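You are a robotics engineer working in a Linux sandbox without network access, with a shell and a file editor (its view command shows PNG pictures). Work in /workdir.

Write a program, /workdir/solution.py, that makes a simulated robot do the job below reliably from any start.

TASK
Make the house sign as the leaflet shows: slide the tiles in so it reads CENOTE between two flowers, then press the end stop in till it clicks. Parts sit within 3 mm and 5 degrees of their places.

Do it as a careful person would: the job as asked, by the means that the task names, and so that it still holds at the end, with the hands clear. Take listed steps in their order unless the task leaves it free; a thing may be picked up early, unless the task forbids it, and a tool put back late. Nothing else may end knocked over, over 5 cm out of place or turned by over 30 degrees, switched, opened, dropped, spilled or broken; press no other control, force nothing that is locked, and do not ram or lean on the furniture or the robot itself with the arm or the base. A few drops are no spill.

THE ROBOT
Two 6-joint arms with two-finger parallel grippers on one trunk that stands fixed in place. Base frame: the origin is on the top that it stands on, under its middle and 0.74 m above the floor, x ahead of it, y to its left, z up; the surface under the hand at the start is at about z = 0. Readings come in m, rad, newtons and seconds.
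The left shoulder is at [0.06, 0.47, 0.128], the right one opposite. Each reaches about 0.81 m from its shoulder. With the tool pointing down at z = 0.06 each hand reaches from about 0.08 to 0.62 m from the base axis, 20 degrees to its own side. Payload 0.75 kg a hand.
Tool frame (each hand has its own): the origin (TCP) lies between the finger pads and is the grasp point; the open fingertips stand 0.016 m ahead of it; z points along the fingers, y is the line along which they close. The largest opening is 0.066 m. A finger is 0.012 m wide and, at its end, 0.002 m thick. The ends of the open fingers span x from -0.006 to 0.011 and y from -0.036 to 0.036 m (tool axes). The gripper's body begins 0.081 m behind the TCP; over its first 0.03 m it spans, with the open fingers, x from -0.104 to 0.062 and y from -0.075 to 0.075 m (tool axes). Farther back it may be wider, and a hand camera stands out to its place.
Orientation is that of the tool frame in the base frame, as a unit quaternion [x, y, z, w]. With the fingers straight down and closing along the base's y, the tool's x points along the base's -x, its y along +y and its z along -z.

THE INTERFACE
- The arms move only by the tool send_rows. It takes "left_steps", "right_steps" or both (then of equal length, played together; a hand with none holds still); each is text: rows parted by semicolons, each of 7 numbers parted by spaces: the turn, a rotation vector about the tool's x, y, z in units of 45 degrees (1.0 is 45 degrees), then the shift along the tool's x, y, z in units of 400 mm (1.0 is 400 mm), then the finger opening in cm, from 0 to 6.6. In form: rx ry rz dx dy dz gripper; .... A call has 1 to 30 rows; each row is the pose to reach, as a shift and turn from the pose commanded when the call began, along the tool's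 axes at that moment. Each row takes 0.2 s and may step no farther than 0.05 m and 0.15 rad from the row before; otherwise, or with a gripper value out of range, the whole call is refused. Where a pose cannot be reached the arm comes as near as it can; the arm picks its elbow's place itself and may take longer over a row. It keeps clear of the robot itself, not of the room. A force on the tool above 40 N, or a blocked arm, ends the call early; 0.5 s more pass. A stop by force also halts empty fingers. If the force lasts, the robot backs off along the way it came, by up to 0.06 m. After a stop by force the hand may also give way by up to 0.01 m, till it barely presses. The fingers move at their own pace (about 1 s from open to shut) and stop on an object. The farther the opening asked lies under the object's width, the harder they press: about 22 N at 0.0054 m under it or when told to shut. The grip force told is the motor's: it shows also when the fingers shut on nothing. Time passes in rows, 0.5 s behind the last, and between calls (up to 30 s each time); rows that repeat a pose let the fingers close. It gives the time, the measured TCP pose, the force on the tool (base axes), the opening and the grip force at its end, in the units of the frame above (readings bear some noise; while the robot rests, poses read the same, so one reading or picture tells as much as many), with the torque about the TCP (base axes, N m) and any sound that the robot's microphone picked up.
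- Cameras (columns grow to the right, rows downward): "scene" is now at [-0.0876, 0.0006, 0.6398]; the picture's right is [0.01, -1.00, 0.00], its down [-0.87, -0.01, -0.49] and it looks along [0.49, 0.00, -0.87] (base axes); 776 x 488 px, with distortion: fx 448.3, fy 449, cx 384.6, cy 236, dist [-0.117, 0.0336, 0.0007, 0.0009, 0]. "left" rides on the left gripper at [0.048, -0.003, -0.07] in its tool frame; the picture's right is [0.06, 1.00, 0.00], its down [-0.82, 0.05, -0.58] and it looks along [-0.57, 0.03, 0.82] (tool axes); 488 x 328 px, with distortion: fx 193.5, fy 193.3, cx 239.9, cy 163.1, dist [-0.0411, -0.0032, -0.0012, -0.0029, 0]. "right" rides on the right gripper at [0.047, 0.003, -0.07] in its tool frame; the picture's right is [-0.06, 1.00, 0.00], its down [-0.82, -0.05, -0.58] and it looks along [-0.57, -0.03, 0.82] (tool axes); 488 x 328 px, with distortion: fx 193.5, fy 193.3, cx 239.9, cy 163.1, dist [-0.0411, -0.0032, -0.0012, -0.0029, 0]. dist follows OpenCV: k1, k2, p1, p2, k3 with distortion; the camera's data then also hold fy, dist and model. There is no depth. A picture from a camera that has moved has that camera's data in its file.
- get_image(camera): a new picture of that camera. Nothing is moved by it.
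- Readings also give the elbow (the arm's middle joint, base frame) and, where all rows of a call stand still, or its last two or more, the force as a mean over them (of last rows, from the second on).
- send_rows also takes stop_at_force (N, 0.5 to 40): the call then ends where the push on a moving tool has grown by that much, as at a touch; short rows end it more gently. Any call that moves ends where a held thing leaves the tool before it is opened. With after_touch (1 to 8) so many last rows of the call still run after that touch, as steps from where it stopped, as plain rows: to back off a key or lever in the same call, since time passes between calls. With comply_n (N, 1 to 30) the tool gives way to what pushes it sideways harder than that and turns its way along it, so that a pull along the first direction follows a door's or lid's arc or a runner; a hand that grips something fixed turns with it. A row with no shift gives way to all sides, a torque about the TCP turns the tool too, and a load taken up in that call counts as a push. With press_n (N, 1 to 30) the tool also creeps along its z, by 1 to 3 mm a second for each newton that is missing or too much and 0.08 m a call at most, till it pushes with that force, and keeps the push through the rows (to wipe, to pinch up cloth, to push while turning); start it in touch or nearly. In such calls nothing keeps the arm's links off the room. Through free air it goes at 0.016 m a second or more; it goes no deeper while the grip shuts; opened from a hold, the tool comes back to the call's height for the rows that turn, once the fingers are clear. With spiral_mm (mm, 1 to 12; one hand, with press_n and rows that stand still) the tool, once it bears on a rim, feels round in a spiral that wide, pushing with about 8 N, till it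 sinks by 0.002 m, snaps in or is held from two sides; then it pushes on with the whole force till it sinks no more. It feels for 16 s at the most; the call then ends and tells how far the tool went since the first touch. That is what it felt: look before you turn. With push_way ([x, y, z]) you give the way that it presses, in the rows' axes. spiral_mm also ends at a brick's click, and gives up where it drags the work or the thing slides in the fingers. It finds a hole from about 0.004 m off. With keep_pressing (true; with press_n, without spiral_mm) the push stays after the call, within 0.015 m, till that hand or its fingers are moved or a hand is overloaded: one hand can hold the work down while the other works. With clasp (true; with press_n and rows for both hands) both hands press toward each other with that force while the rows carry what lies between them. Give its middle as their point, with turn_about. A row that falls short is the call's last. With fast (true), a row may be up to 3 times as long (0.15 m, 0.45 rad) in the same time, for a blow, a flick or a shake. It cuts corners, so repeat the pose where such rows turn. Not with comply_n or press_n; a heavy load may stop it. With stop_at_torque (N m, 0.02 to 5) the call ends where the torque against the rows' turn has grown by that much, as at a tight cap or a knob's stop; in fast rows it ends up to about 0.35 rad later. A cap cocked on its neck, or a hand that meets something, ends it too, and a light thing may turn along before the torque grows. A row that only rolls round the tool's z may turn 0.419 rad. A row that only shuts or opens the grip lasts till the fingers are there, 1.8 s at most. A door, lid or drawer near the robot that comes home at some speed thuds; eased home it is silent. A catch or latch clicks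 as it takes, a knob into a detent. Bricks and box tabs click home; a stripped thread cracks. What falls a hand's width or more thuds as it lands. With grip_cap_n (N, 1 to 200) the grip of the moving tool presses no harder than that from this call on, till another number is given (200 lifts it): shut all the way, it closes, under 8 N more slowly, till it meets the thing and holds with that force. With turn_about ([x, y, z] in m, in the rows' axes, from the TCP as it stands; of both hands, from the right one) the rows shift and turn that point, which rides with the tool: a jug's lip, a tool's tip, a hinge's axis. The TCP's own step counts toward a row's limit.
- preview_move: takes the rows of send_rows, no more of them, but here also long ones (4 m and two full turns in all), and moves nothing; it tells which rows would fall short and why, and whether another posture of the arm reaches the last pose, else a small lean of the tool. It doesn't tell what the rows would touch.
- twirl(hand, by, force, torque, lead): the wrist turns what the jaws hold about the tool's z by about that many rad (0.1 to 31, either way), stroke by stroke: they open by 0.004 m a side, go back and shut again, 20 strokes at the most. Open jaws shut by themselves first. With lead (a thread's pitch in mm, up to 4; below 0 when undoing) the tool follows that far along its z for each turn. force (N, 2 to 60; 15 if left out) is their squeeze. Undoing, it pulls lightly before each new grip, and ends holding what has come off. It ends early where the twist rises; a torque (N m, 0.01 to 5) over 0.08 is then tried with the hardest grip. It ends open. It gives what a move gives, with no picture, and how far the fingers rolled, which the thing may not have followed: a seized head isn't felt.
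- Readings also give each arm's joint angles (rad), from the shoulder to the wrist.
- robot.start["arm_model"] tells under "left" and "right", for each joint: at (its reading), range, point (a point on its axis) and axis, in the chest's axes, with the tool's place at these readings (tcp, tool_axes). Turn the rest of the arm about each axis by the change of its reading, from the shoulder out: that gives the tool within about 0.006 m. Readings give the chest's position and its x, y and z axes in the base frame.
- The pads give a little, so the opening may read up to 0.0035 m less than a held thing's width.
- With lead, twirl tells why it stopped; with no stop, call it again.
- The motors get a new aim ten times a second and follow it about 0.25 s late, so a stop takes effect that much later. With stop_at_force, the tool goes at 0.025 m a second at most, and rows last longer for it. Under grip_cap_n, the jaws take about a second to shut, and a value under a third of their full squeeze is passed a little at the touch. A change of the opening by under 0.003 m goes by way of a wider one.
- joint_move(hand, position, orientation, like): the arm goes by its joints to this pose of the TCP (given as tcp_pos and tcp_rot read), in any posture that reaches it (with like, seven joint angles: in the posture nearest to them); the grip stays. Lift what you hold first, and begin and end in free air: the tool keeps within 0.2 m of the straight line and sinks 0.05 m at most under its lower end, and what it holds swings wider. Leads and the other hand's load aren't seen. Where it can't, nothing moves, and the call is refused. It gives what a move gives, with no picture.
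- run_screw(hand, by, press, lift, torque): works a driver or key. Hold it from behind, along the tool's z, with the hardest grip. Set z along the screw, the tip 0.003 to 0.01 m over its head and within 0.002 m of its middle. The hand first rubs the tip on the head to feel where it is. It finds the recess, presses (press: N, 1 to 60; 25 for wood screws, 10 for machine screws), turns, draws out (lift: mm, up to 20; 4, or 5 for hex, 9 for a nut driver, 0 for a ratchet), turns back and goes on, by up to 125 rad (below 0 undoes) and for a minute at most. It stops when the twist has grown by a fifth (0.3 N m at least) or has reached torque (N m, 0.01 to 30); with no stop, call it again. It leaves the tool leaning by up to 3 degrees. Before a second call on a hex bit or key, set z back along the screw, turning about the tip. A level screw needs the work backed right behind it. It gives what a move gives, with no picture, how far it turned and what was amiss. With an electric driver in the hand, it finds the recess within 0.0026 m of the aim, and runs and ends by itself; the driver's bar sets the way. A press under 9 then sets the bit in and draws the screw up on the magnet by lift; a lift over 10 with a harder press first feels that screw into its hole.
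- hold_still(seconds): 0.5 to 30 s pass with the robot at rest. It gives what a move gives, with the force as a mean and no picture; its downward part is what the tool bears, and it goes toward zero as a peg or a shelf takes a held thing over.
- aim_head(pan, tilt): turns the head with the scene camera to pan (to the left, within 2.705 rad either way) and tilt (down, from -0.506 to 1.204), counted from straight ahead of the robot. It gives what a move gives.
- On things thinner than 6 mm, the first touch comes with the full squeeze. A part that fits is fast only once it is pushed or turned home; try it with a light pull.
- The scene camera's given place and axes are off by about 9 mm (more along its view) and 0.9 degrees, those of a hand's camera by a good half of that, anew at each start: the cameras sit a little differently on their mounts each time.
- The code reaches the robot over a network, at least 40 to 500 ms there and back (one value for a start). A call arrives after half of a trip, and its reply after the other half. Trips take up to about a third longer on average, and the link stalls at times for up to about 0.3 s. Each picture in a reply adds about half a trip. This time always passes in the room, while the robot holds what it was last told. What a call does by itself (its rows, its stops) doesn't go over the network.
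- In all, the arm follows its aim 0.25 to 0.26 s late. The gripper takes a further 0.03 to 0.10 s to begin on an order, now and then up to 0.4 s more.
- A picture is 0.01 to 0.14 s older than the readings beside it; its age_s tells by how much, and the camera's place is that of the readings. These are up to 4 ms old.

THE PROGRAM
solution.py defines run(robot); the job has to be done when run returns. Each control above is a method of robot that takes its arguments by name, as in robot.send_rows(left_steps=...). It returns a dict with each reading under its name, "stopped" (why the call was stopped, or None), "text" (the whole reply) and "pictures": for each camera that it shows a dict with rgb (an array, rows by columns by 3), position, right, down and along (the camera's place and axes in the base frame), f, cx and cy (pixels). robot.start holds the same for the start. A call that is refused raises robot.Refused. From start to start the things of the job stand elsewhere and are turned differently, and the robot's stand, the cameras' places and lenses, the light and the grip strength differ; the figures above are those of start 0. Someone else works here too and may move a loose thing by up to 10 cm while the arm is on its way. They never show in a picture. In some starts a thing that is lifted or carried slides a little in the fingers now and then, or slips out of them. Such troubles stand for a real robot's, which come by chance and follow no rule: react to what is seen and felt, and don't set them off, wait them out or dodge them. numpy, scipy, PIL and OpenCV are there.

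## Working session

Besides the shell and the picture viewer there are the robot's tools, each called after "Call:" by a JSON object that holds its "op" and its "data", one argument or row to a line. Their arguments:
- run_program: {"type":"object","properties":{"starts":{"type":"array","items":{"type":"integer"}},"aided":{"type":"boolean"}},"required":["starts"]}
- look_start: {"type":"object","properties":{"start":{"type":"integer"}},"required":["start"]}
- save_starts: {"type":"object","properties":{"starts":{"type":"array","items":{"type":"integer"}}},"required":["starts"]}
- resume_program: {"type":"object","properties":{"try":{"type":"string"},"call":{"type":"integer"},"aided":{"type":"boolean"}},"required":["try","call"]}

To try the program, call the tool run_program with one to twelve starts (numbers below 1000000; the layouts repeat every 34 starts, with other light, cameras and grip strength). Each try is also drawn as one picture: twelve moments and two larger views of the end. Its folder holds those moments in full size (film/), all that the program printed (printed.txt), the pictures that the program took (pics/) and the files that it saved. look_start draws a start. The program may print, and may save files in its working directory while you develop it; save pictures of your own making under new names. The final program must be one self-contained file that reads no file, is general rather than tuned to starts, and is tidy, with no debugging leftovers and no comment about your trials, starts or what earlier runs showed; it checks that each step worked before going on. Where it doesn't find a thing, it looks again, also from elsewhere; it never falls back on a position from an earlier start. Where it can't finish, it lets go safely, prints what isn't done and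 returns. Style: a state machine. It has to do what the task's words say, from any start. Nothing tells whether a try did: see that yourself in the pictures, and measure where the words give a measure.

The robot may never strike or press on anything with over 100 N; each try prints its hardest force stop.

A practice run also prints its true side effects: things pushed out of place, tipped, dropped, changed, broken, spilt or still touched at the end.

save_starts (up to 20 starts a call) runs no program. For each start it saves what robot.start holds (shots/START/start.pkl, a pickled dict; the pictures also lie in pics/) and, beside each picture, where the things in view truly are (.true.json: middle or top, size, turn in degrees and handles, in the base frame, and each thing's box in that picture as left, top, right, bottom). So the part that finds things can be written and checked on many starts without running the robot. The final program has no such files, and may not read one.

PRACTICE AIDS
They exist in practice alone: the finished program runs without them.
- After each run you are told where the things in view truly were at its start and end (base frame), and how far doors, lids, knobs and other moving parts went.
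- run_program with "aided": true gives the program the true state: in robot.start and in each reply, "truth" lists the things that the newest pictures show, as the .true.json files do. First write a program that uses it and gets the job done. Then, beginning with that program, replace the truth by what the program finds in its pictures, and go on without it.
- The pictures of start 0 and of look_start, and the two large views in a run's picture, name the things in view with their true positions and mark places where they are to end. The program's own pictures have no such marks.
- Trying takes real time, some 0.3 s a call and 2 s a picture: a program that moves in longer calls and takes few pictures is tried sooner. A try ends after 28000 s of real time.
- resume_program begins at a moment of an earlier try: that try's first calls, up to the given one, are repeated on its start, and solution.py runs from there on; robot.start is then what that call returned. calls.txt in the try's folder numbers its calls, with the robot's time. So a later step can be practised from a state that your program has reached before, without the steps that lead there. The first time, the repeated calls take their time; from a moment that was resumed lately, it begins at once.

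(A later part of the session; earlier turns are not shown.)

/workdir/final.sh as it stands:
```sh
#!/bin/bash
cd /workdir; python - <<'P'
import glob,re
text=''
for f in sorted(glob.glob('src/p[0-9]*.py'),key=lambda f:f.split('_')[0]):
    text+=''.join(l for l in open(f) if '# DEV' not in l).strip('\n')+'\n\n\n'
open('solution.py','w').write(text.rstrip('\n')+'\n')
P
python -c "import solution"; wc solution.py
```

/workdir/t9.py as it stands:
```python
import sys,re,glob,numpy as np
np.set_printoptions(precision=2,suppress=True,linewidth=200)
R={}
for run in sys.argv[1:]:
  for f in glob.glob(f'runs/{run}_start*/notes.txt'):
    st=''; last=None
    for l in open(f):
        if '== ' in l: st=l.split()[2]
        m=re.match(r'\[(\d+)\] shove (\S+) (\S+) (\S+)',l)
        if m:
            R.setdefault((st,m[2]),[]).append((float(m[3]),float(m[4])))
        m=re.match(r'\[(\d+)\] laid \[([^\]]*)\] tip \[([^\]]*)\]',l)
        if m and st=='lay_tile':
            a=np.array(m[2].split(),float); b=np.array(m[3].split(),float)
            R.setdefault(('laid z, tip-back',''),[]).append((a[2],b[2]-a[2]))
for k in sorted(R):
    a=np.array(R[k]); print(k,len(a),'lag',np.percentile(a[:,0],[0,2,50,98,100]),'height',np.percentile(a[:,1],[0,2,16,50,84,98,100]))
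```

Call:
{"op": "run_program", "data": {
  "starts": [10210,13273,14294,15315,16336,17357,18378,19399,20420,21441],
  "aided": true
}}

```text
start 10210: the program ran to its end; ended at 960 s after 426 calls; force stops 0; side effects: none; picture: runs/023_start10210/film.png
truly, at the start (base frame, m): iron sign frame middle [0.224, -0.091, 0.01], turned 64.0 degrees; flower tile middle [0.458, -0.174, 0.016], turned -96.0 degrees; letter tile middle [0.447, 0.057, 0.016], turned -88.0 degrees; letter tile middle [0.455, -0.337, 0.016], turned 86.0 degrees; letter tile middle [0.449, 0.239, 0.016], turned -88.0 degrees; letter tile middle [0.447, -0.077, 0.016], turned -90.0 degrees; letter tile middle [0.459, 0.167, 0.016], turned 94.0 degrees; letter tile middle [0.455, -0.01, 0.016], turned -90.0 degrees; flower tile middle [0.458, -0.266, 0.016], turned -92.0 degrees; end stop middle [0.355, -0.391, 0.007], turned 158.0 degrees; leaflet middle [0.667, -0.031, 0.133], turned -97.0 degrees
truly, at the end (base frame, m): iron sign frame middle [0.224, -0.091, 0.01], turned 64.0 degrees; flower tile middle [0.296, 0.027, 0.014], turned 64.0 degrees; letter tile middle [0.169, -0.232, 0.014], turned 64.0 degrees; letter tile middle [0.275, -0.016, 0.014], turned 64.0 degrees; letter tile middle [0.212, -0.146, 0.014], turned 64.0 degrees; letter tile middle [0.233, -0.103, 0.014], turned 64.0 degrees; letter tile middle [0.254, -0.059, 0.014], turned 64.0 degrees; letter tile middle [0.19, -0.189, 0.014], turned 64.0 degrees; flower tile middle [0.149, -0.275, 0.014], turned 64.0 degrees; end stop middle [0.31, 0.057, 0.015], turned 64.0 degrees
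Done: the sign reads CENOTE between two flowers and the end stop has clicked home.

start 13273: the program ran to its end; ended at 597 s after 315 calls; force stops 0; side effects: none; picture: runs/023_start13273/film.png
truly, at the start (base frame, m): iron sign frame middle [0.201, -0.057, 0.01], turned -77.0 degrees; flower tile middle [0.461, -0.179, 0.016], turned -87.0 degrees; letter tile middle [0.453, 0.058, 0.016], turned -90.0 degrees; letter tile middle [0.458, -0.325, 0.016], turned 92.0 degrees; letter tile middle [0.456, 0.22, 0.016], turned -87.0 degrees; letter tile middle [0.455, -0.085, 0.016], turned -79.0 degrees; letter tile middle [0.387, 0.129, 0.011], turned 85.0 degrees; letter tile middle [0.455, -0.01, 0.016], turned -90.0 degrees; flower tile middle [0.455, -0.25, 0.016], turned -90.0 degrees; end stop middle [0.3, -0.38, 0.017], turned -90.0 degrees; leaflet middle [0.649, -0.105, 0.133], turned -92.0 degrees
truly, at the end (base frame, m): iron sign frame middle [0.201, -0.057, 0.01], turned -77.0 degrees; flower tile middle [0.22, -0.194, 0.014], turned -77.0 degrees; letter tile middle [0.156, 0.087, 0.014], turned -77.0 degrees; letter tile middle [0.166, 0.04, 0.014], turned -77.0 degrees; letter tile middle [0.177, -0.007, 0.014], turned -77.0 degrees; letter tile middle [0.187, -0.053, 0.014], turned -77.0 degrees; letter tile middle [0.198, -0.1, 0.014], turned -77.0 degrees; letter tile middle [0.208, -0.147, 0.014], turned -77.0 degrees; flower tile middle [0.145, 0.134, 0.014], turned -77.0 degrees; end stop middle [0.226, -0.226, 0.015], turned -77.0 degrees
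Done: the sign reads CENOTE between two flowers and the end stop has clicked home.

start 14294: the program ran to its end; ended at 544 s after 278 calls; force stops 0; side effects: none; picture: runs/023_start14294/film.png
truly, at the start (base frame, m): iron sign frame middle [0.209, -0.109, 0.01], turned 112.0 degrees; flower tile middle [0.455, -0.17, 0.016], turned -90.0 degrees; letter tile middle [0.455, 0.07, 0.016], turned -90.0 degrees; letter tile middle [0.458, -0.329, 0.016], turned 88.0 degrees; letter tile middle [0.455, 0.23, 0.016], turned -90.0 degrees; letter tile middle [0.455, -0.09, 0.016], turned -90.0 degrees; letter tile middle [0.454, 0.147, 0.016], turned 98.0 degrees; letter tile middle [0.456, -0.025, 0.016], turned -89.0 degrees; flower tile middle [0.454, -0.251, 0.016], turned -97.0 degrees; end stop middle [0.37, -0.447, 0.013], turned 60.0 degrees; leaflet middle [0.618, 0.004, 0.133], turned -90.0 degrees
truly, at the end (base frame, m): iron sign frame middle [0.209, -0.109, 0.01], turned 112.0 degrees; flower tile middle [0.168, 0.024, 0.014], turned 112.0 degrees; letter tile middle [0.277, -0.243, 0.014], turned 112.0 degrees; letter tile middle [0.259, -0.199, 0.014], turned 112.0 degrees; letter tile middle [0.241, -0.154, 0.014], turned 112.0 degrees; letter tile middle [0.223, -0.11, 0.014], turned 112.0 degrees; letter tile middle [0.205, -0.065, 0.014], turned 112.0 degrees; letter tile middle [0.186, -0.021, 0.014], turned 112.0 degrees; flower tile middle [0.295, -0.287, 0.014], turned 112.0 degrees; end stop middle [0.156, 0.054, 0.015], turned 113.0 degrees
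Done: the sign reads CENOTE between two flowers and the end stop has clicked home.

start 15315: the program ran to its end; ended at 571 s after 278 calls; force stops 0; side effects: none; picture: runs/023_start15315/film.png
truly, at the start (base frame, m): iron sign frame middle [0.235, -0.177, 0.01], turned 100.0 degrees; flower tile middle [0.405, -0.27, 0.016], turned -90.0 degrees; letter tile middle [0.409, -0.034, 0.016], turned -89.0 degrees; letter tile middle [0.408, -0.424, 0.016], turned 87.0 degrees; letter tile middle [0.276, 0.176, 0.004], turned -71.0 degrees; letter tile middle [0.412, -0.185, 0.016], turned -88.0 degrees; letter tile middle [0.41, 0.072, 0.016], turned 89.0 degrees; letter tile middle [0.405, -0.11, 0.016], turned -90.0 degrees; flower tile middle [0.404, -0.336, 0.016], turned -87.0 degrees; end stop middle [0.341, -0.49, 0.013], turned 105.0 degrees; leaflet middle [0.628, -0.106, 0.133], turned -87.0 degrees
truly, at the end (base frame, m): iron sign frame middle [0.235, -0.177, 0.01], turned 100.0 degrees; flower tile middle [0.224, -0.039, 0.014], turned 100.0 degrees; letter tile middle [0.272, -0.323, 0.014], turned 100.0 degrees; letter tile middle [0.264, -0.275, 0.014], turned 100.0 degrees; letter tile middle [0.256, -0.228, 0.014], turned 100.0 degrees; letter tile middle [0.249, -0.181, 0.014], turned 100.0 degrees; letter tile middle [0.24, -0.133, 0.014], turned 100.0 degrees; letter tile middle [0.232, -0.086, 0.014], turned 100.0 degrees; flower tile middle [0.28, -0.37, 0.014], turned 100.0 degrees; end stop middle [0.219, -0.006, 0.015], turned 99.0 degrees
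Done: the sign reads CENOTE between two flowers and the end stop has clicked home.

start 16336: the program ran to its end; ended at 582 s after 321 calls; force stops 0; side effects: none; picture: runs/023_start16336/film.png
truly, at the start (base frame, m): iron sign frame middle [0.158, -0.099, 0.01], turned -88.0 degrees; flower tile middle [0.404, -0.225, 0.016], turned -87.0 degrees; letter tile middle [0.403, 0.022, 0.016], turned -93.0 degrees; letter tile middle [0.403, -0.383, 0.016], turned 93.0 degrees; letter tile middle [0.31, 0.257, 0.004], turned -61.0 degrees; letter tile middle [0.406, -0.137, 0.016], turned -92.0 degrees; letter tile middle [0.402, 0.132, 0.016], turned 92.0 degrees; letter tile middle [0.409, -0.07, 0.016], turned -93.0 degrees; flower tile middle [0.406, -0.305, 0.016], turned -89.0 degrees; end stop middle [0.296, -0.334, 0.013], turned 40.0 degrees; leaflet middle [0.593, -0.175, 0.133], turned -88.0 degrees
truly, at the end (base frame, m): iron sign frame middle [0.156, -0.098, 0.01], turned -89.0 degrees; flower tile middle [0.146, -0.237, 0.014], turned -89.0 degrees; letter tile middle [0.142, 0.051, 0.014], turned -89.0 degrees; letter tile middle [0.145, -0.189, 0.014], turned -89.0 degrees; letter tile middle [0.143, -0.044, 0.014], turned -89.0 degrees; letter tile middle [0.144, -0.092, 0.014], turned -89.0 degrees; letter tile middle [0.145, -0.141, 0.014], turned -89.0 degrees; letter tile middle [0.142, 0.003, 0.014], turned -89.0 degrees; flower tile middle [0.141, 0.099, 0.014], turned -89.0 degrees; end stop middle [0.146, -0.27, 0.015], turned -89.0 degrees
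Done: the sign reads CENOTE between two flowers and the end stop has clicked home.

start 17357: the program ran to its end; ended at 586 s after 336 calls; force stops 0; side effects: none; picture: runs/023_start17357/film.png
truly, at the start (base frame, m): iron sign frame middle [0.168, -0.013, 0.01], turned -101.0 degrees; flower tile middle [0.358, -0.131, 0.016], turned -86.0 degrees; letter tile middle [0.353, 0.119, 0.016], turned -89.0 degrees; letter tile middle [0.355, -0.28, 0.016], turned 90.0 degrees; letter tile middle [0.251, 0.327, 0.004], turned -105.0 degrees; letter tile middle [0.357, -0.057, 0.016], turned -95.0 degrees; letter tile middle [0.356, 0.207, 0.016], turned 93.0 degrees; letter tile middle [0.351, 0.039, 0.016], turned -85.0 degrees; flower tile middle [0.358, -0.208, 0.016], turned -89.0 degrees; end stop middle [0.324, -0.359, 0.007], turned -108.0 degrees; leaflet middle [0.554, 0.107, 0.133], turned -92.0 degrees
truly, at the end (base frame, m): iron sign frame middle [0.169, -0.012, 0.01], turned -101.0 degrees; flower tile middle [0.192, 0.185, 0.014], turned -101.0 degrees; letter tile middle [0.183, 0.138, 0.014], turned -101.0 degrees; letter tile middle [0.175, 0.091, 0.014], turned -101.0 degrees; letter tile middle [0.166, 0.044, 0.014], turned -101.0 degrees; letter tile middle [0.158, -0.003, 0.014], turned -101.0 degrees; letter tile middle [0.149, -0.051, 0.014], turned -101.0 degrees; letter tile middle [0.14, -0.098, 0.014], turned -101.0 degrees; flower tile middle [0.131, -0.145, 0.014], turned -101.0 degrees; end stop middle [0.125, -0.178, 0.015], turned 79.0 degrees
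Done: the sign reads CENOTE between two flowers and the end stop has clicked home.

start 18378: the program ran to its end; ended at 753 s after 413 calls; force stops 0; side effects: none; picture: runs/023_start18378/film.png
truly, at the start (base frame, m): iron sign frame middle [0.17, -0.061, 0.01], turned 100.0 degrees; flower tile middle [0.394, -0.178, 0.012], turned -86.0 degrees; letter tile middle [0.457, 0.072, 0.016], turned -88.0 degrees; letter tile middle [0.4, -0.324, 0.013], turned 93.0 degrees; letter tile middle [0.347, 0.276, 0.004], turned -106.0 degrees; letter tile middle [0.453, -0.077, 0.016], turned -86.0 degrees; letter tile middle [0.448, 0.143, 0.016], turned 89.0 degrees; letter tile middle [0.447, 0.0, 0.016], turned -88.0 degrees; flower tile middle [0.367, -0.245, 0.004], turned -92.0 degrees; end stop middle [0.3, -0.38, 0.017], turned -90.0 degrees; leaflet middle [0.645, -0.097, 0.133], turned -96.0 degrees
truly, at the end (base frame, m): iron sign frame middle [0.17, -0.062, 0.01], turned 100.0 degrees; flower tile middle [0.159, 0.077, 0.014], turned 100.0 degrees; letter tile middle [0.208, -0.207, 0.014], turned 100.0 degrees; letter tile middle [0.167, 0.029, 0.014], turned 100.0 degrees; letter tile middle [0.192, -0.113, 0.014], turned 100.0 degrees; letter tile middle [0.184, -0.065, 0.014], turned 100.0 degrees; letter tile middle [0.175, -0.018, 0.014], turned 100.0 degrees; letter tile middle [0.2, -0.16, 0.014], turned 100.0 degrees; flower tile middle [0.217, -0.254, 0.014], turned 100.0 degrees; end stop middle [0.152, 0.109, 0.015], turned 101.0 degrees
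lay_tile: the left arm stopped short (stopped in row 10 (left hand): the held thing left the tool; the commanded pose is now the measured one)
lay_tile: the tile does not lie flat in the mouth
Done: the sign reads CENOTE between two flowers and the end stop has clicked home.

start 19399: the program ran to its end; ended at 650 s after 367 calls; force stops 0; side effects: none; picture: runs/023_start19399/film.png
truly, at the start (base frame, m): iron sign frame middle [0.183, -0.05, 0.01], turned 98.0 degrees; flower tile middle [0.448, -0.168, 0.016], turned -93.0 degrees; letter tile middle [0.451, 0.077, 0.016], turned -90.0 degrees; letter tile middle [0.452, -0.331, 0.016], turned 91.0 degrees; letter tile middle [0.4, 0.223, 0.013], turned -97.0 degrees; letter tile middle [0.455, -0.09, 0.016], turned -90.0 degrees; letter tile middle [0.461, 0.142, 0.016], turned 89.0 degrees; letter tile middle [0.433, -0.002, 0.015], turned -87.0 degrees; flower tile middle [0.415, -0.253, 0.015], turned -89.0 degrees; end stop middle [0.3, -0.38, 0.017], turned -90.0 degrees; leaflet middle [0.666, -0.087, 0.133], turned -95.0 degrees
truly, at the end (base frame, m): iron sign frame middle [0.183, -0.05, 0.01], turned 98.0 degrees; flower tile middle [0.223, -0.244, 0.014], turned 98.0 degrees; letter tile middle [0.216, -0.197, 0.014], turned 98.0 degrees; letter tile middle [0.209, -0.149, 0.014], turned 98.0 degrees; letter tile middle [0.203, -0.102, 0.014], turned 98.0 degrees; letter tile middle [0.197, -0.054, 0.014], turned 98.0 degrees; letter tile middle [0.19, -0.006, 0.014], turned 98.0 degrees; letter tile middle [0.183, 0.041, 0.014], turned 98.0 degrees; flower tile middle [0.177, 0.089, 0.014], turned 98.0 degrees; end stop middle [0.171, 0.121, 0.015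], turned 98.0 degrees
Done: the sign reads CENOTE between two flowers and the end stop has clicked home.

start 20420: the program ran to its end; ended at 599 s after 339 calls; force stops 0; side effects: none; picture: runs/023_start20420/film.png
truly, at the start (base frame, m): iron sign frame middle [0.217, 0.004, 0.01], turned -68.0 degrees; flower tile middle [0.432, -0.162, 0.015], turned -89.0 degrees; letter tile middle [0.455, 0.07, 0.016], turned -90.0 degrees; letter tile middle [0.455, -0.33, 0.016], turned 90.0 degrees; letter tile middle [0.404, 0.304, 0.004], turned -55.0 degrees; letter tile middle [0.455, -0.09, 0.016], turned -90.0 degrees; letter tile middle [0.459, 0.173, 0.016], turned 93.0 degrees; letter tile middle [0.45, -0.019, 0.016], turned -93.0 degrees; flower tile middle [0.452, -0.245, 0.016], turned -94.0 degrees; end stop middle [0.323, -0.312, 0.013], turned -95.0 degrees
truly, at the end (base frame, m): iron sign frame middle [0.217, 0.004, 0.01], turned -68.0 degrees; flower tile middle [0.257, -0.129, 0.014], turned -68.0 degrees; letter tile middle [0.15, 0.138, 0.014], turned -68.0 degrees; letter tile middle [0.168, 0.094, 0.014], turned -68.0 degrees; letter tile middle [0.186, 0.049, 0.014], turned -68.0 degrees; letter tile middle [0.204, 0.005, 0.014], turned -68.0 degrees; letter tile middle [0.222, -0.04, 0.014], turned -68.0 degrees; letter tile middle [0.24, -0.084, 0.014], turned -68.0 degrees; flower tile middle [0.132, 0.183, 0.014], turned -68.0 degrees; end stop middle [0.269, -0.16, 0.015], turned -68.0 degrees
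Done: the sign reads CENOTE between two flowers and the end stop has clicked home.

start 21441: the program ran to its end; ended at 717 s after 333 calls; force stops 0; side effects: none; picture: runs/023_start21441/film.png
truly, at the start (base frame, m): iron sign frame middle [0.213, 0.1, 0.01], turned -78.0 degrees; flower tile middle [0.41, -0.073, 0.016], turned -92.0 degrees; letter tile middle [0.411, 0.166, 0.016], turned -88.0 degrees; letter tile middle [0.428, -0.217, 0.015], turned 92.0 degrees; letter tile middle [0.321, 0.405, 0.004], turned -67.0 degrees; letter tile middle [0.411, 0.014, 0.016], turned -92.0 degrees; letter tile middle [0.427, 0.267, 0.015], turned 91.0 degrees; letter tile middle [0.41, 0.095, 0.016], turned -86.0 degrees; flower tile middle [0.413, -0.151, 0.016], turned -90.0 degrees; end stop middle [0.25, -0.28, 0.017], turned -90.0 degrees; leaflet middle [0.595, 0.128, 0.133], turned -88.0 degrees
truly, at the end (base frame, m): iron sign frame middle [0.213, 0.1, 0.01], turned -78.0 degrees; flower tile middle [0.231, -0.037, 0.014], turned -78.0 degrees; letter tile middle [0.169, 0.244, 0.014], turned -78.0 degrees; letter tile middle [0.179, 0.197, 0.014], turned -78.0 degrees; letter tile middle [0.19, 0.15, 0.014], turned -78.0 degrees; letter tile middle [0.2, 0.103, 0.014], turned -78.0 degrees; letter tile middle [0.21, 0.056, 0.014], turned -78.0 degrees; letter tile middle [0.221, 0.01, 0.014], turned -78.0 degrees; flower tile middle [0.159, 0.291, 0.014], turned -78.0 degrees; end stop middle [0.238, -0.07, 0.015], turned -77.0 degrees
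Done: the sign reads CENOTE between two flowers and the end stop has clicked home.
```

```bash
cd /workdir && python3 t9.py 023; grep -h "settled" runs/023_start*/notes.txt | awk '{print $3}' | sort -n | awk '{a[NR]=$1} END{print NR, a[1],a[2],a[int(NR/2)],a[NR-1],a[NR]}'; grep -c "== push_tile" runs/023_start*/notes.txt; grep -h "in channel" runs/023_start*/notes.txt | tr -d '[]' | awk '{printf "%s ", $4} END{print ""}'; grep -n -B14 -A6 "TROUBLE the tile" runs/023_start18378/notes.txt | cut -c1-200
```

```text
('laid z, tip-back', '') 80 lag [-1.36 -0.18  1.    2.27  3.13] height [-1.22 -1.18 -0.55  0.18  1.64  3.91  3.97]
('push_tile', '0.00') 12 lag [-0.51 -0.48 -0.01  0.99  1.1 ] height [-0.33 -0.31 -0.05  0.32  0.44  0.89  1.  ]
('push_tile', '0.25') 1 lag [1.61 1.61 1.61 1.61 1.61] height [0.02 0.02 0.02 0.02 0.02 0.02 0.02]
('push_tile', '0.50') 11 lag [-0.51 -0.47  0.5   1.75  1.8 ] height [-0.78 -0.7  -0.38  0.25  0.65  0.93  0.98]
('push_tile', '0.75') 1 lag [1.92 1.92 1.92 1.92 1.92] height [-0.38 -0.38 -0.38 -0.38 -0.38 -0.38 -0.38]
('push_tile', '1.00') 12 lag [2.18 2.21 2.5  3.69 3.78] height [-0.6  -0.53 -0.19  0.35  1.01  1.36  1.46]
('slide_tile', '0.00') 79 lag [-1.73 -1.19  0.1   1.18  1.52] height [-1.88 -1.58 -1.03 -0.36  0.46  0.99  1.43]
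('slide_tile', '0.33') 79 lag [-0.26 -0.13  0.84  2.34  2.61] height [-1.37 -1.22 -0.54 -0.03  0.55  0.99  1.17]
('slide_tile', '0.67') 79 lag [-0.46 -0.33  1.2   2.56  2.98] height [-1.8  -1.53 -0.53  0.1   0.69  1.27  1.51]
('slide_tile', '1.00') 79 lag [-0.32 -0.03  1.14  2.97  4.31] height [-0.88 -0.64 -0.27  0.21  0.94  1.61  1.66]
262 -1.07 -1.05 -0.01 1.01 1.02
runs/023_start10210/notes.txt:8
runs/023_start13273/notes.txt:8
runs/023_start14294/notes.txt:8
runs/023_start15315/notes.txt:8
runs/023_start16336/notes.txt:8
runs/023_start17357/notes.txt:8
runs/023_start18378/notes.txt:8
runs/023_start19399/notes.txt:8
runs/023_start20420/notes.txt:8
runs/023_start21441/notes.txt:8
-30.54 -29. -28.91 -31.2 -29.69 -29.31 -27.86 -14.42 -31.79 -32.9 -31.21 -29.87 -30.75 -29.35 -29.18 -28.87 -29.56 -16.06 -32.76 -30.28 -29.44 -28.73 -29.9 -28.63 -30.1 -29.47 -14.66 -32.37 -30.82 -30.24 -29.27 -30.55 -28.57 -29.91 -28.38 -16.25 -33. -28.79 -30.36 -30.19 -30.1 -29.63 -29.6 -30.13 -17.22 -32.91 -28.86 -29.92 -29.72 -30.7 -27.97 -28.87 -30.04 -16.55 -32.83 -28.95 -29.81 -28.22 -31.48 41.76 -29.12 -28.99 -29. -15.19 -33.01 -30.3 -29.07 -30.15 -29.98 -30.05 -28.36 -29.17 -16.84 -32.98 -30.48 -30.31 -29.89 -29.48 -29.75 -28.42 -28.36 -13.98 -32.2 -29.39 -28.97 -29.99 -29.68 -29.2 -28.39 -28.77 -16.43 -32.84 
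213-[182] plan O 0.22 left [  -0.   -0. -180.] False
214-[186] spot O 0.99 1.00 [ 1.72  0.07  0.75  0.1  -0.43  0.08]
215-[187] grasp miss [0.14 1.06 0.93] -0.50
216-[188] gripped 47.10 29.50
217-[188] == lay_tile 4 left 357.60
218-[190] held 0.99 [ 0.1   0.01 -0.48 -0.31 -0.56  0.02]
219-[190] landmark 1.00 [-0.3  -0.41 -1.8   0.    0.    0.04]
220-[190] frame {'rim': (59, 0.73), 'end': (1, 1.0), 'slot': (27, 1.0), 'lip': (32, 1.0)} [ 1.2   0.61 -0.44 -0.04 -0.02 -0.02]
221-[192] held 0.98 [ 0.   -0.03 -0.02  0.04 -0.01  0.02]
222-[192] refined [ 0.09 -0.18 -0.06  0.    0.    0.08]
223-[193] above [ 0.09 -0.15  8.62  0.02  0.07 -0.2 ]
224-[195] down [ 0.79  0.06  2.93 -0.01  0.07 -0.28] 7.90
225-[198] held 0.99 [-0.08  0.4   0.12  0.23 -0.61  0.1 ]
226-[198] laid [ 0.7   0.37  3.13  0.11 -0.53 -0.18] tip [42.59  0.16  2.58]
227:[198] TROUBLE the tile does not lie flat in the mouth
228-[198] == recover 4 left 369.40
229-[199] == survey 4 left 370.40
230-[201] in line E -466.64 -165.62 False False
231-[201] in line * -322.39 -185.41 False False
232-[201] in line * -182.42 -0.50 True False
233-[201] in line C -134.47 -0.48 True False
```

```bash
cd /workdir && ./final.sh && cp solution.py final_v2.py && wc -l solution.py && grep -n -i -E "DEV|note\(|truth|open\(|pickle|trial|debug|TODO" solution.py; python3 -m pyflakes solution.py 2>&1 | head; python3 -c "import solution; print('ok')"; diff final_v1.py final_v2.py
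```

```text
 1834 11624 91535 solution.py
1834 solution.py
python3.13: No module named pyflakes
ok
898c898,899
<         """Corrects until the fingertips are this near their place."""
---
>         """Corrects until the fingertips are this near their place, aiming higher while friction keeps them low."""
>         low = lead = 0
903c904,906
<             self.move(goal)
---
>             lead = lead + 0.7 * miss[2] if low and miss[2] > height else 0
>             low = miss[2] > height
>             self.move(raised(goal, lead))
1373c1376
<         """Takes the fingertips along the channel to an end, a little above its floor, and draws them out."""
---
>         """Takes the fingertips along the channel to an end, clear of its floor and the slot, and draws them out."""
1376c1379
<         rise = self.part.pose[2, 3] - 5 * MM - tip_height(start)
---
>         rise = self.part.pose[2, 3] - 3.5 * MM - tip_height(start)
1378c1381
<             goal = pose(self.frame[:3, :3] @ (share * (end - x), -y, rise)) @ start
---
>             goal = pose(self.frame[:3, :3] @ (share * (end - x), -y, rise - share * MM)) @ start
1380,1381c1383,1387
<             lag, _, height = (apply(hand.tool, TIP) - apply(goal, TIP)) @ self.frame[:3, :3]
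<             if lag > 7 * MM:
---
>             lag = (apply(hand.tool, TIP) - apply(goal, TIP)) @ self.frame[:3, 0]
>             if share == 1 or lag > 7 * MM:
>                 break
>             hand.settle(goal, np.inf, 1.1 * MM, 5)
>             if tip_height(hand.tool) < tip_height(goal) - 2 * MM:
1383,1384d1388
<             if share < 1:
<                 hand.settle(goal, np.inf, 1.2 * MM, 2)
1666c1670
<             behind = self.in_channel(x + TILE_WIDTH / 2 + 13 * MM, 3 * MM)
---
>             behind = self.in_channel(x + TILE_WIDTH / 2 + 13 * MM, 5 * MM)
```

Call:
{"op": "run_program", "data": {
  "starts": [22462,23483,24504,25525,26546,27567,28588,29609,30630,31651,32672,33693]
}}

```text
start 22462: the program ran to its end; ended at 718 s after 347 calls; force stops 0; side effects: none; picture: runs/024_start22462/film.png
truly, at the start (base frame, m): iron sign frame middle [0.187, -0.08, 0.01], turned -103.0 degrees; flower tile middle [0.397, -0.163, 0.012], turned -84.0 degrees; letter tile middle [0.454, 0.06, 0.016], turned -95.0 degrees; letter tile middle [0.516, -0.328, 0.012], turned 76.0 degrees; letter tile middle [0.341, 0.292, 0.004], turned -123.0 degrees; letter tile middle [0.455, -0.09, 0.016], turned -90.0 degrees; letter tile middle [0.477, 0.17, 0.015], turned 93.0 degrees; letter tile middle [0.457, -0.021, 0.016], turned -87.0 degrees; flower tile middle [0.459, -0.233, 0.016], turned -92.0 degrees; end stop middle [0.349, -0.412, 0.007], turned -55.0 degrees; leaflet middle [0.659, 0.083, 0.133], turned -88.0 degrees
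truly, at the end (base frame, m): iron sign frame middle [0.187, -0.079, 0.01], turned -103.0 degrees; flower tile middle [0.145, -0.211, 0.014], turned -103.0 degrees; letter tile middle [0.209, 0.069, 0.014], turned -103.0 degrees; letter tile middle [0.198, 0.023, 0.014], turned -103.0 degrees; letter tile middle [0.187, -0.024, 0.014], turned -103.0 degrees; letter tile middle [0.177, -0.071, 0.014], turned -103.0 degrees; letter tile middle [0.166, -0.118, 0.014], turned -103.0 degrees; letter tile middle [0.155, -0.165, 0.014], turned -103.0 degrees; flower tile middle [0.22, 0.116, 0.014], turned -103.0 degrees; end stop middle [0.137, -0.243, 0.015], turned 77.0 degrees
lay_tile: the right arm stopped short (stopped in row 16 (right hand): the held thing left the tool; the commanded pose is now the measured one)
Done: the sign reads CENOTE between two flowers and the end stop has clicked home.

start 23483: the program ran to its end; ended at 534 s after 280 calls; force stops 0; side effects: none; picture: runs/024_start23483/film.png
truly, at the start (base frame, m): iron sign frame middle [0.149, -0.034, 0.01], turned -96.0 degrees; flower tile middle [0.309, -0.228, 0.016], turned -94.0 degrees; letter tile middle [0.306, 0.008, 0.016], turned -96.0 degrees; letter tile middle [0.309, -0.412, 0.016], turned 82.0 degrees; letter tile middle [0.209, 0.263, 0.004], turned -74.0 degrees; letter tile middle [0.305, -0.147, 0.016], turned -86.0 degrees; letter tile middle [0.303, 0.146, 0.016], turned 84.0 degrees; letter tile middle [0.313, -0.071, 0.016], turned -91.0 degrees; flower tile middle [0.309, -0.297, 0.016], turned -87.0 degrees; end stop middle [0.194, -0.332, 0.013], turned 30.0 degrees; leaflet middle [0.493, -0.05, 0.133], turned -88.0 degrees
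truly, at the end (base frame, m): iron sign frame middle [0.149, -0.033, 0.01], turned -96.0 degrees; flower tile middle [0.122, -0.169, 0.014], turned -96.0 degrees; letter tile middle [0.151, 0.118, 0.014], turned -96.0 degrees; letter tile middle [0.128, -0.121, 0.014], turned -96.0 degrees; letter tile middle [0.142, 0.022, 0.014], turned -96.0 degrees; letter tile middle [0.137, -0.026, 0.014], turned -96.0 degrees; letter tile middle [0.133, -0.073, 0.014], turned -96.0 degrees; letter tile middle [0.146, 0.07, 0.014], turned -96.0 degrees; flower tile middle [0.156, 0.165, 0.014], turned -96.0 degrees; end stop middle [0.119, -0.202, 0.015], turned 84.0 degrees
Done: the sign reads CENOTE between two flowers and the end stop has clicked home.

start 24504: the program ran to its end; ended at 704 s after 359 calls; force stops 0; side effects: none; picture: runs/024_start24504/film.png
truly, at the start (base frame, m): iron sign frame middle [0.177, -0.009, 0.01], turned 94.0 degrees; flower tile middle [0.361, -0.178, 0.016], turned -89.0 degrees; letter tile middle [0.351, 0.07, 0.016], turned -83.0 degrees; letter tile middle [0.356, -0.316, 0.016], turned 88.0 degrees; letter tile middle [0.361, 0.237, 0.016], turned -92.0 degrees; letter tile middle [0.353, -0.096, 0.016], turned -90.0 degrees; letter tile middle [0.355, 0.141, 0.016], turned 93.0 degrees; letter tile middle [0.36, -0.011, 0.016], turned -86.0 degrees; flower tile middle [0.355, -0.25, 0.016], turned -90.0 degrees; end stop middle [0.253, -0.356, 0.015], turned 100.0 degrees; leaflet middle [0.574, -0.014, 0.133], turned -90.0 degrees
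truly, at the end (base frame, m): iron sign frame middle [0.177, -0.009, 0.01], turned 94.0 degrees; flower tile middle [0.181, 0.13, 0.014], turned 94.0 degrees; letter tile middle [0.2, -0.158, 0.014], turned 94.0 degrees; letter tile middle [0.184, 0.082, 0.014], turned 94.0 degrees; letter tile middle [0.194, -0.062, 0.014], turned 94.0 degrees; letter tile middle [0.19, -0.014, 0.014], turned 94.0 degrees; letter tile middle [0.187, 0.034, 0.014], turned 94.0 degrees; letter tile middle [0.197, -0.11, 0.014], turned 94.0 degrees; flower tile middle [0.203, -0.206, 0.014], turned 94.0 degrees; end stop middle [0.178, 0.163, 0.015], turned -86.0 degrees
Done: the sign reads CENOTE between two flowers and the end stop has clicked home.

start 25525: the program ran to its end; ended at 688 s after 371 calls; force stops 0; side effects: none; picture: runs/024_start25525/film.png
truly, at the start (base frame, m): iron sign frame middle [0.161, -0.096, 0.01], turned 93.0 degrees; flower tile middle [0.429, -0.207, 0.015], turned -90.0 degrees; letter tile middle [0.405, 0.023, 0.016], turned -90.0 degrees; letter tile middle [0.405, -0.38, 0.016], turned 90.0 degrees; letter tile middle [0.531, 0.063, 0.004], turned -89.0 degrees; letter tile middle [0.402, -0.142, 0.016], turned -92.0 degrees; letter tile middle [0.405, 0.1, 0.016], turned 90.0 degrees; letter tile middle [0.403, -0.045, 0.016], turned -88.0 degrees; flower tile middle [0.462, -0.301, 0.012], turned -84.0 degrees; end stop middle [0.244, -0.386, 0.007], turned 62.0 degrees; leaflet middle [0.639, -0.193, 0.133], turned -89.0 degrees
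truly, at the end (base frame, m): iron sign frame middle [0.161, -0.096, 0.01], turned 93.0 degrees; flower tile middle [0.184, -0.293, 0.014], turned 93.0 degrees; letter tile middle [0.182, -0.245, 0.014], turned 93.0 degrees; letter tile middle [0.179, -0.197, 0.014], turned 93.0 degrees; letter tile middle [0.177, -0.149, 0.014], turned 93.0 degrees; letter tile middle [0.174, -0.101, 0.014], turned 93.0 degrees; letter tile middle [0.172, -0.053, 0.014], turned 93.0 degrees; letter tile middle [0.17, -0.005, 0.014], turned 93.0 degrees; flower tile middle [0.167, 0.043, 0.014], turned 93.0 degrees; end stop middle [0.165, 0.076, 0.015], turned 93.0 degrees
lay_tile: the left arm stopped short (stopped in row 13 (left hand): the held thing left the tool; the commanded pose is now the measured one)
Done: the sign reads CENOTE between two flowers and the end stop has clicked home.

start 26546: the program ran to its end; ended at 628 s after 327 calls; force stops 0; side effects: none; picture: runs/024_start26546/film.png
truly, at the start (base frame, m): iron sign frame middle [0.227, -0.071, 0.01], turned -69.0 degrees; flower tile middle [0.456, -0.183, 0.016], turned -89.0 degrees; letter tile middle [0.458, 0.072, 0.016], turned -90.0 degrees; letter tile middle [0.452, -0.324, 0.016], turned 89.0 degrees; letter tile middle [0.455, 0.237, 0.016], turned -88.0 degrees; letter tile middle [0.459, -0.116, 0.016], turned -93.0 degrees; letter tile middle [0.458, 0.165, 0.016], turned 81.0 degrees; letter tile middle [0.459, -0.032, 0.016], turned -94.0 degrees; flower tile middle [0.452, -0.252, 0.016], turned -88.0 degrees; end stop middle [0.383, -0.414, 0.013], turned -132.0 degrees; leaflet middle [0.647, -0.003, 0.133], turned -95.0 degrees
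truly, at the end (base frame, m): iron sign frame middle [0.228, -0.072, 0.01], turned -69.0 degrees; flower tile middle [0.265, -0.206, 0.014], turned -69.0 degrees; letter tile middle [0.164, 0.064, 0.014], turned -69.0 degrees; letter tile middle [0.18, 0.019, 0.014], turned -69.0 degrees; letter tile middle [0.197, -0.026, 0.014], turned -69.0 degrees; letter tile middle [0.214, -0.071, 0.014], turned -69.0 degrees; letter tile middle [0.231, -0.116, 0.014], turned -69.0 degrees; letter tile middle [0.248, -0.161, 0.014], turned -69.0 degrees; flower tile middle [0.147, 0.109, 0.014], turned -69.0 degrees; end stop middle [0.276, -0.237, 0.015], turned -69.0 degrees
pass_tile: the left arm stopped short (stopped in row 17 (left hand): the held thing left the tool; the commanded pose is now the measured one)
Done: the sign reads CENOTE between two flowers and the end stop has clicked home.

start 27567: the program ran to its end; ended at 718 s after 346 calls; force stops 0; side effects: none; picture: runs/024_start27567/film.png
truly, at the start (base frame, m): iron sign frame middle [0.223, -0.077, 0.01], turned 99.0 degrees; flower tile middle [0.454, -0.178, 0.016], turned -94.0 degrees; letter tile middle [0.452, 0.057, 0.016], turned -90.0 degrees; letter tile middle [0.398, -0.317, 0.012], turned 91.0 degrees; letter tile middle [0.347, 0.224, 0.004], turned -86.0 degrees; letter tile middle [0.451, -0.082, 0.016], turned -88.0 degrees; letter tile middle [0.492, 0.184, 0.016], turned 88.0 degrees; letter tile middle [0.455, -0.01, 0.016], turned -90.0 degrees; flower tile middle [0.455, -0.25, 0.016], turned -90.0 degrees; end stop middle [0.398, -0.42, 0.013], turned -72.0 degrees; leaflet middle [0.677, -0.026, 0.133], turned -95.0 degrees
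truly, at the end (base frame, m): iron sign frame middle [0.223, -0.078, 0.01], turned 99.0 degrees; flower tile middle [0.214, 0.061, 0.014], turned 99.0 degrees; letter tile middle [0.258, -0.224, 0.014], turned 99.0 degrees; letter tile middle [0.221, 0.013, 0.014], turned 99.0 degrees; letter tile middle [0.243, -0.129, 0.014], turned 99.0 degrees; letter tile middle [0.236, -0.082, 0.014], turned 99.0 degrees; letter tile middle [0.229, -0.034, 0.014], turned 99.0 degrees; letter tile middle [0.251, -0.177, 0.014], turned 99.0 degrees; flower tile middle [0.265, -0.272, 0.014], turned 99.0 degrees; end stop middle [0.209, 0.093, 0.015], turned 99.0 degrees
pass_tile: the right arm stopped short (stopped in row 23 (right hand): the held thing left the tool; the commanded pose is now the measured one)
Done: the sign reads CENOTE between two flowers and the end stop has clicked home.

start 28588: the program ran to its end; ended at 714 s after 356 calls; force stops 0; side effects: none; picture: runs/024_start28588/film.png
truly, at the start (base frame, m): iron sign frame middle [0.205, 0.156, 0.01], turned 77.0 degrees; flower tile middle [0.402, -0.115, 0.016], turned -96.0 degrees; letter tile middle [0.404, 0.105, 0.016], turned -89.0 degrees; letter tile middle [0.398, -0.274, 0.016], turned 93.0 degrees; letter tile middle [0.52, 0.237, 0.004], turned -98.0 degrees; letter tile middle [0.411, -0.036, 0.016], turned -95.0 degrees; letter tile middle [0.403, 0.194, 0.016], turned 86.0 degrees; letter tile middle [0.399, 0.035, 0.016], turned -92.0 degrees; flower tile middle [0.396, -0.193, 0.016], turned -90.0 degrees; end stop middle [0.311, -0.392, 0.013], turned -102.0 degrees; leaflet middle [0.586, -0.085, 0.133], turned -87.0 degrees
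truly, at the end (base frame, m): iron sign frame middle [0.205, 0.156, 0.01], turned 77.0 degrees; flower tile middle [0.249, 0.287, 0.014], turned 77.0 degrees; letter tile middle [0.183, 0.006, 0.014], turned 77.0 degrees; letter tile middle [0.238, 0.24, 0.014], turned 77.0 degrees; letter tile middle [0.205, 0.1, 0.014], turned 77.0 degrees; letter tile middle [0.216, 0.147, 0.014], turned 77.0 degrees; letter tile middle [0.227, 0.193, 0.014], turned 77.0 degrees; letter tile middle [0.194, 0.053, 0.014], turned 77.0 degrees; flower tile middle [0.172, -0.04, 0.014], turned 77.0 degrees; end stop middle [0.256, 0.319, 0.015], turned 77.0 degrees
Done: the sign reads CENOTE between two flowers and the end stop has clicked home.

start 29609: the program ran to its end; ended at 567 s after 281 calls; force stops 0; side effects: none; picture: runs/024_start29609/film.png
truly, at the start (base frame, m): iron sign frame middle [0.142, -0.173, 0.01], turned -94.0 degrees; flower tile middle [0.302, -0.255, 0.016], turned -88.0 degrees; letter tile middle [0.3, -0.039, 0.016], turned -84.0 degrees; letter tile middle [0.305, -0.43, 0.016], turned 90.0 degrees; letter tile middle [0.303, 0.124, 0.016], turned -93.0 degrees; letter tile middle [0.305, -0.19, 0.016], turned -90.0 degrees; letter tile middle [0.3, 0.036, 0.016], turned 86.0 degrees; letter tile middle [0.305, -0.11, 0.016], turned -90.0 degrees; flower tile middle [0.313, -0.353, 0.016], turned -90.0 degrees; end stop middle [0.246, -0.487, 0.014], turned -64.0 degrees; leaflet middle [0.532, -0.237, 0.133], turned -87.0 degrees
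truly, at the end (base frame, m): iron sign frame middle [0.142, -0.169, 0.01], turned -95.0 degrees; flower tile middle [0.118, -0.305, 0.014], turned -95.0 degrees; letter tile middle [0.142, -0.018, 0.014], turned -95.0 degrees; letter tile middle [0.123, -0.257, 0.014], turned -95.0 degrees; letter tile middle [0.134, -0.114, 0.014], turned -95.0 degrees; letter tile middle [0.131, -0.162, 0.014], turned -95.0 degrees; letter tile middle [0.127, -0.21, 0.014], turned -95.0 degrees; letter tile middle [0.138, -0.066, 0.014], turned -95.0 degrees; flower tile middle [0.146, 0.03, 0.014], turned -95.0 degrees; end stop middle [0.116, -0.338, 0.015], turned -95.0 degrees; leaflet middle [0.532, -0.237, 0.133], turned -87.0 degrees
Done: the sign reads CENOTE between two flowers and the end stop has clicked home.

start 30630: the program ran to its end; ended at 654 s after 349 calls; force stops 0; side effects: none; picture: runs/024_start30630/film.png
truly, at the start (base frame, m): iron sign frame middle [0.194, 0.002, 0.01], turned -93.0 degrees; flower tile middle [0.405, -0.12, 0.016], turned -90.0 degrees; letter tile middle [0.405, 0.12, 0.016], turned -90.0 degrees; letter tile middle [0.406, -0.27, 0.016], turned 91.0 degrees; letter tile middle [0.405, 0.277, 0.016], turned -81.0 degrees; letter tile middle [0.365, -0.043, 0.015], turned -89.0 degrees; letter tile middle [0.405, 0.2, 0.016], turned 90.0 degrees; letter tile middle [0.413, 0.027, 0.016], turned -91.0 degrees; flower tile middle [0.402, -0.196, 0.016], turned -95.0 degrees; end stop middle [0.307, -0.358, 0.007], turned 108.0 degrees; leaflet middle [0.585, -0.035, 0.133], turned -87.0 degrees
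truly, at the end (base frame, m): iron sign frame middle [0.194, 0.002, 0.01], turned -93.0 degrees; flower tile middle [0.174, -0.136, 0.014], turned -93.0 degrees; letter tile middle [0.189, 0.152, 0.014], turned -93.0 degrees; letter tile middle [0.187, 0.104, 0.014], turned -93.0 degrees; letter tile middle [0.184, 0.056, 0.014], turned -93.0 degrees; letter tile middle [0.181, 0.008, 0.014], turned -93.0 degrees; letter tile middle [0.179, -0.04, 0.014], turned -93.0 degrees; letter tile middle [0.177, -0.088, 0.014], turned -93.0 degrees; flower tile middle [0.192, 0.2, 0.014], turned -93.0 degrees; end stop middle [0.172, -0.168, 0.015], turned -93.0 degrees
Done: the sign reads CENOTE between two flowers and the end stop has clicked home.

start 31651: the program ran to its end; ended at 705 s after 338 calls; force stops 0; side effects: none; picture: runs/024_start31651/film.png
truly, at the start (base frame, m): iron sign frame middle [0.203, 0.064, 0.01], turned 71.0 degrees; flower tile middle [0.409, -0.108, 0.016], turned -89.0 degrees; letter tile middle [0.406, 0.124, 0.016], turned -87.0 degrees; letter tile middle [0.412, -0.268, 0.016], turned 90.0 degrees; letter tile middle [0.405, 0.28, 0.016], turned -90.0 degrees; letter tile middle [0.405, -0.04, 0.016], turned -90.0 degrees; letter tile middle [0.41, 0.203, 0.016], turned 86.0 degrees; letter tile middle [0.405, 0.038, 0.016], turned -87.0 degrees; flower tile middle [0.477, -0.2, 0.011], turned -90.0 degrees; end stop middle [0.226, -0.221, 0.013], turned -176.0 degrees; leaflet middle [0.599, 0.088, 0.133], turned -82.0 degrees
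truly, at the end (base frame, m): iron sign frame middle [0.203, 0.063, 0.01], turned 71.0 degrees; flower tile middle [0.149, -0.128, 0.014], turned 71.0 degrees; letter tile middle [0.165, -0.083, 0.014], turned 71.0 degrees; letter tile middle [0.245, 0.144, 0.014], turned 71.0 degrees; letter tile middle [0.197, 0.008, 0.014], turned 71.0 degrees; letter tile middle [0.213, 0.053, 0.014], turned 71.0 degrees; letter tile middle [0.229, 0.098, 0.014], turned 71.0 degrees; letter tile middle [0.181, -0.038, 0.014], turned 71.0 degrees; flower tile middle [0.261, 0.189, 0.014], turned 71.0 degrees; end stop middle [0.271, 0.221, 0.015], turned -109.0 degrees
Done: the sign reads CENOTE between two flowers and the end stop has clicked home.

start 32672: the program ran to its end; ended at 898 s after 365 calls; force stops 5, the hardest at 48 N; side effects: none; picture: runs/024_start32672/film.png
truly, at the start (base frame, m): iron sign frame middle [0.197, 0.009, 0.01], turned 79.0 degrees; flower tile middle [0.429, -0.061, 0.015], turned -90.0 degrees; letter tile middle [0.399, 0.178, 0.016], turned -87.0 degrees; letter tile middle [0.405, -0.23, 0.016], turned 90.0 degrees; letter tile middle [0.4, 0.359, 0.016], turned -89.0 degrees; letter tile middle [0.414, 0.025, 0.016], turned -89.0 degrees; letter tile middle [0.405, 0.277, 0.016], turned 84.0 degrees; letter tile middle [0.404, 0.097, 0.016], turned -82.0 degrees; flower tile middle [0.405, -0.15, 0.016], turned -90.0 degrees; end stop middle [0.336, -0.301, 0.013], turned -29.0 degrees; leaflet middle [0.605, 0.114, 0.133], turned -92.0 degrees
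truly, at the end (base frame, m): iron sign frame middle [0.197, 0.009, 0.01], turned 79.0 degrees; flower tile middle [0.237, 0.141, 0.014], turned 79.0 degrees; letter tile middle [0.18, -0.141, 0.014], turned 79.0 degrees; letter tile middle [0.228, 0.094, 0.014], turned 79.0 degrees; letter tile middle [0.199, -0.047, 0.014], turned 79.0 degrees; letter tile middle [0.209, 0.0, 0.014], turned 79.0 degrees; letter tile middle [0.218, 0.047, 0.014], turned 79.0 degrees; letter tile middle [0.19, -0.094, 0.014], turned 79.0 degrees; flower tile middle [0.17, -0.188, 0.014], turned 79.0 degrees; end stop middle [0.267, -0.335, 0.007], turned -62.0 degrees
pass_tile: the right arm stopped short (stopped in row 16 (right hand): the held thing left the tool; the commanded pose is now the measured one)
inspect_stop: the end stop is not where it was
fetch_stop: the right arm stopped short (stopped in row 8 (right hand): the force on the tool passed its limit at 47 N (the readings are from after the stop); the commanded pose is now the measured one)
fetch_stop: the right arm stopped short (stopped in row 8 (right hand): the force on the tool passed its limit at 42 N (the readings are from after the stop); the commanded pose is now the measured one)
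fetch_stop: the right arm stopped short (stopped in row 8 (right hand): the force on the tool passed its limit at 40 N (the readings are from after the stop); the commanded pose is now the measured one)
fetch_stop: the fingers do not get down beside the end stop
fetch_stop: the fingers do not get down beside the end stop
fetch_stop: the right arm stopped short (stopped in row 8 (right hand): the force on the tool passed its limit at 41 N (the readings are from after the stop); the commanded pose is now the measured one)
fetch_stop: the right arm stopped short (stopped in row 7 (right hand): the force on the tool passed its limit at 48 N (the readings are from after the stop); the commanded pose is now the measured one)
fetch_stop: the fingers do not get down beside the end stop
Not done: the tiles are in, but the end stop has not clicked home.

start 33693: the program ran to its end; ended at 729 s after 347 calls; force stops 0; side effects: none; picture: runs/024_start33693/film.png
truly, at the start (base frame, m): iron sign frame middle [0.21, 0.119, 0.01], turned 78.0 degrees; flower tile middle [0.412, -0.11, 0.016], turned -89.0 degrees; letter tile middle [0.397, 0.136, 0.016], turned -91.0 degrees; letter tile middle [0.413, -0.284, 0.016], turned 91.0 degrees; letter tile middle [0.522, 0.244, 0.004], turned -76.0 degrees; letter tile middle [0.406, -0.035, 0.016], turned -80.0 degrees; letter tile middle [0.406, 0.207, 0.016], turned 90.0 degrees; letter tile middle [0.408, 0.057, 0.016], turned -83.0 degrees; flower tile middle [0.284, -0.252, 0.004], turned -74.0 degrees; end stop middle [0.319, -0.388, 0.013], turned 145.0 degrees; leaflet middle [0.631, -0.052, 0.133], turned -92.0 degrees
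truly, at the end (base frame, m): iron sign frame middle [0.21, 0.118, 0.01], turned 78.0 degrees; flower tile middle [0.251, 0.25, 0.014], turned 78.0 degrees; letter tile middle [0.192, -0.031, 0.014], turned 78.0 degrees; letter tile middle [0.242, 0.203, 0.014], turned 78.0 degrees; letter tile middle [0.212, 0.062, 0.014], turned 78.0 degrees; letter tile middle [0.222, 0.109, 0.014], turned 78.0 degrees; letter tile middle [0.232, 0.156, 0.014], turned 78.0 degrees; letter tile middle [0.202, 0.016, 0.014], turned 78.0 degrees; flower tile middle [0.182, -0.078, 0.014], turned 78.0 degrees; end stop middle [0.257, 0.283, 0.015], turned -101.0 degrees
Done: the sign reads CENOTE between two flowers and the end stop has clicked home.
```

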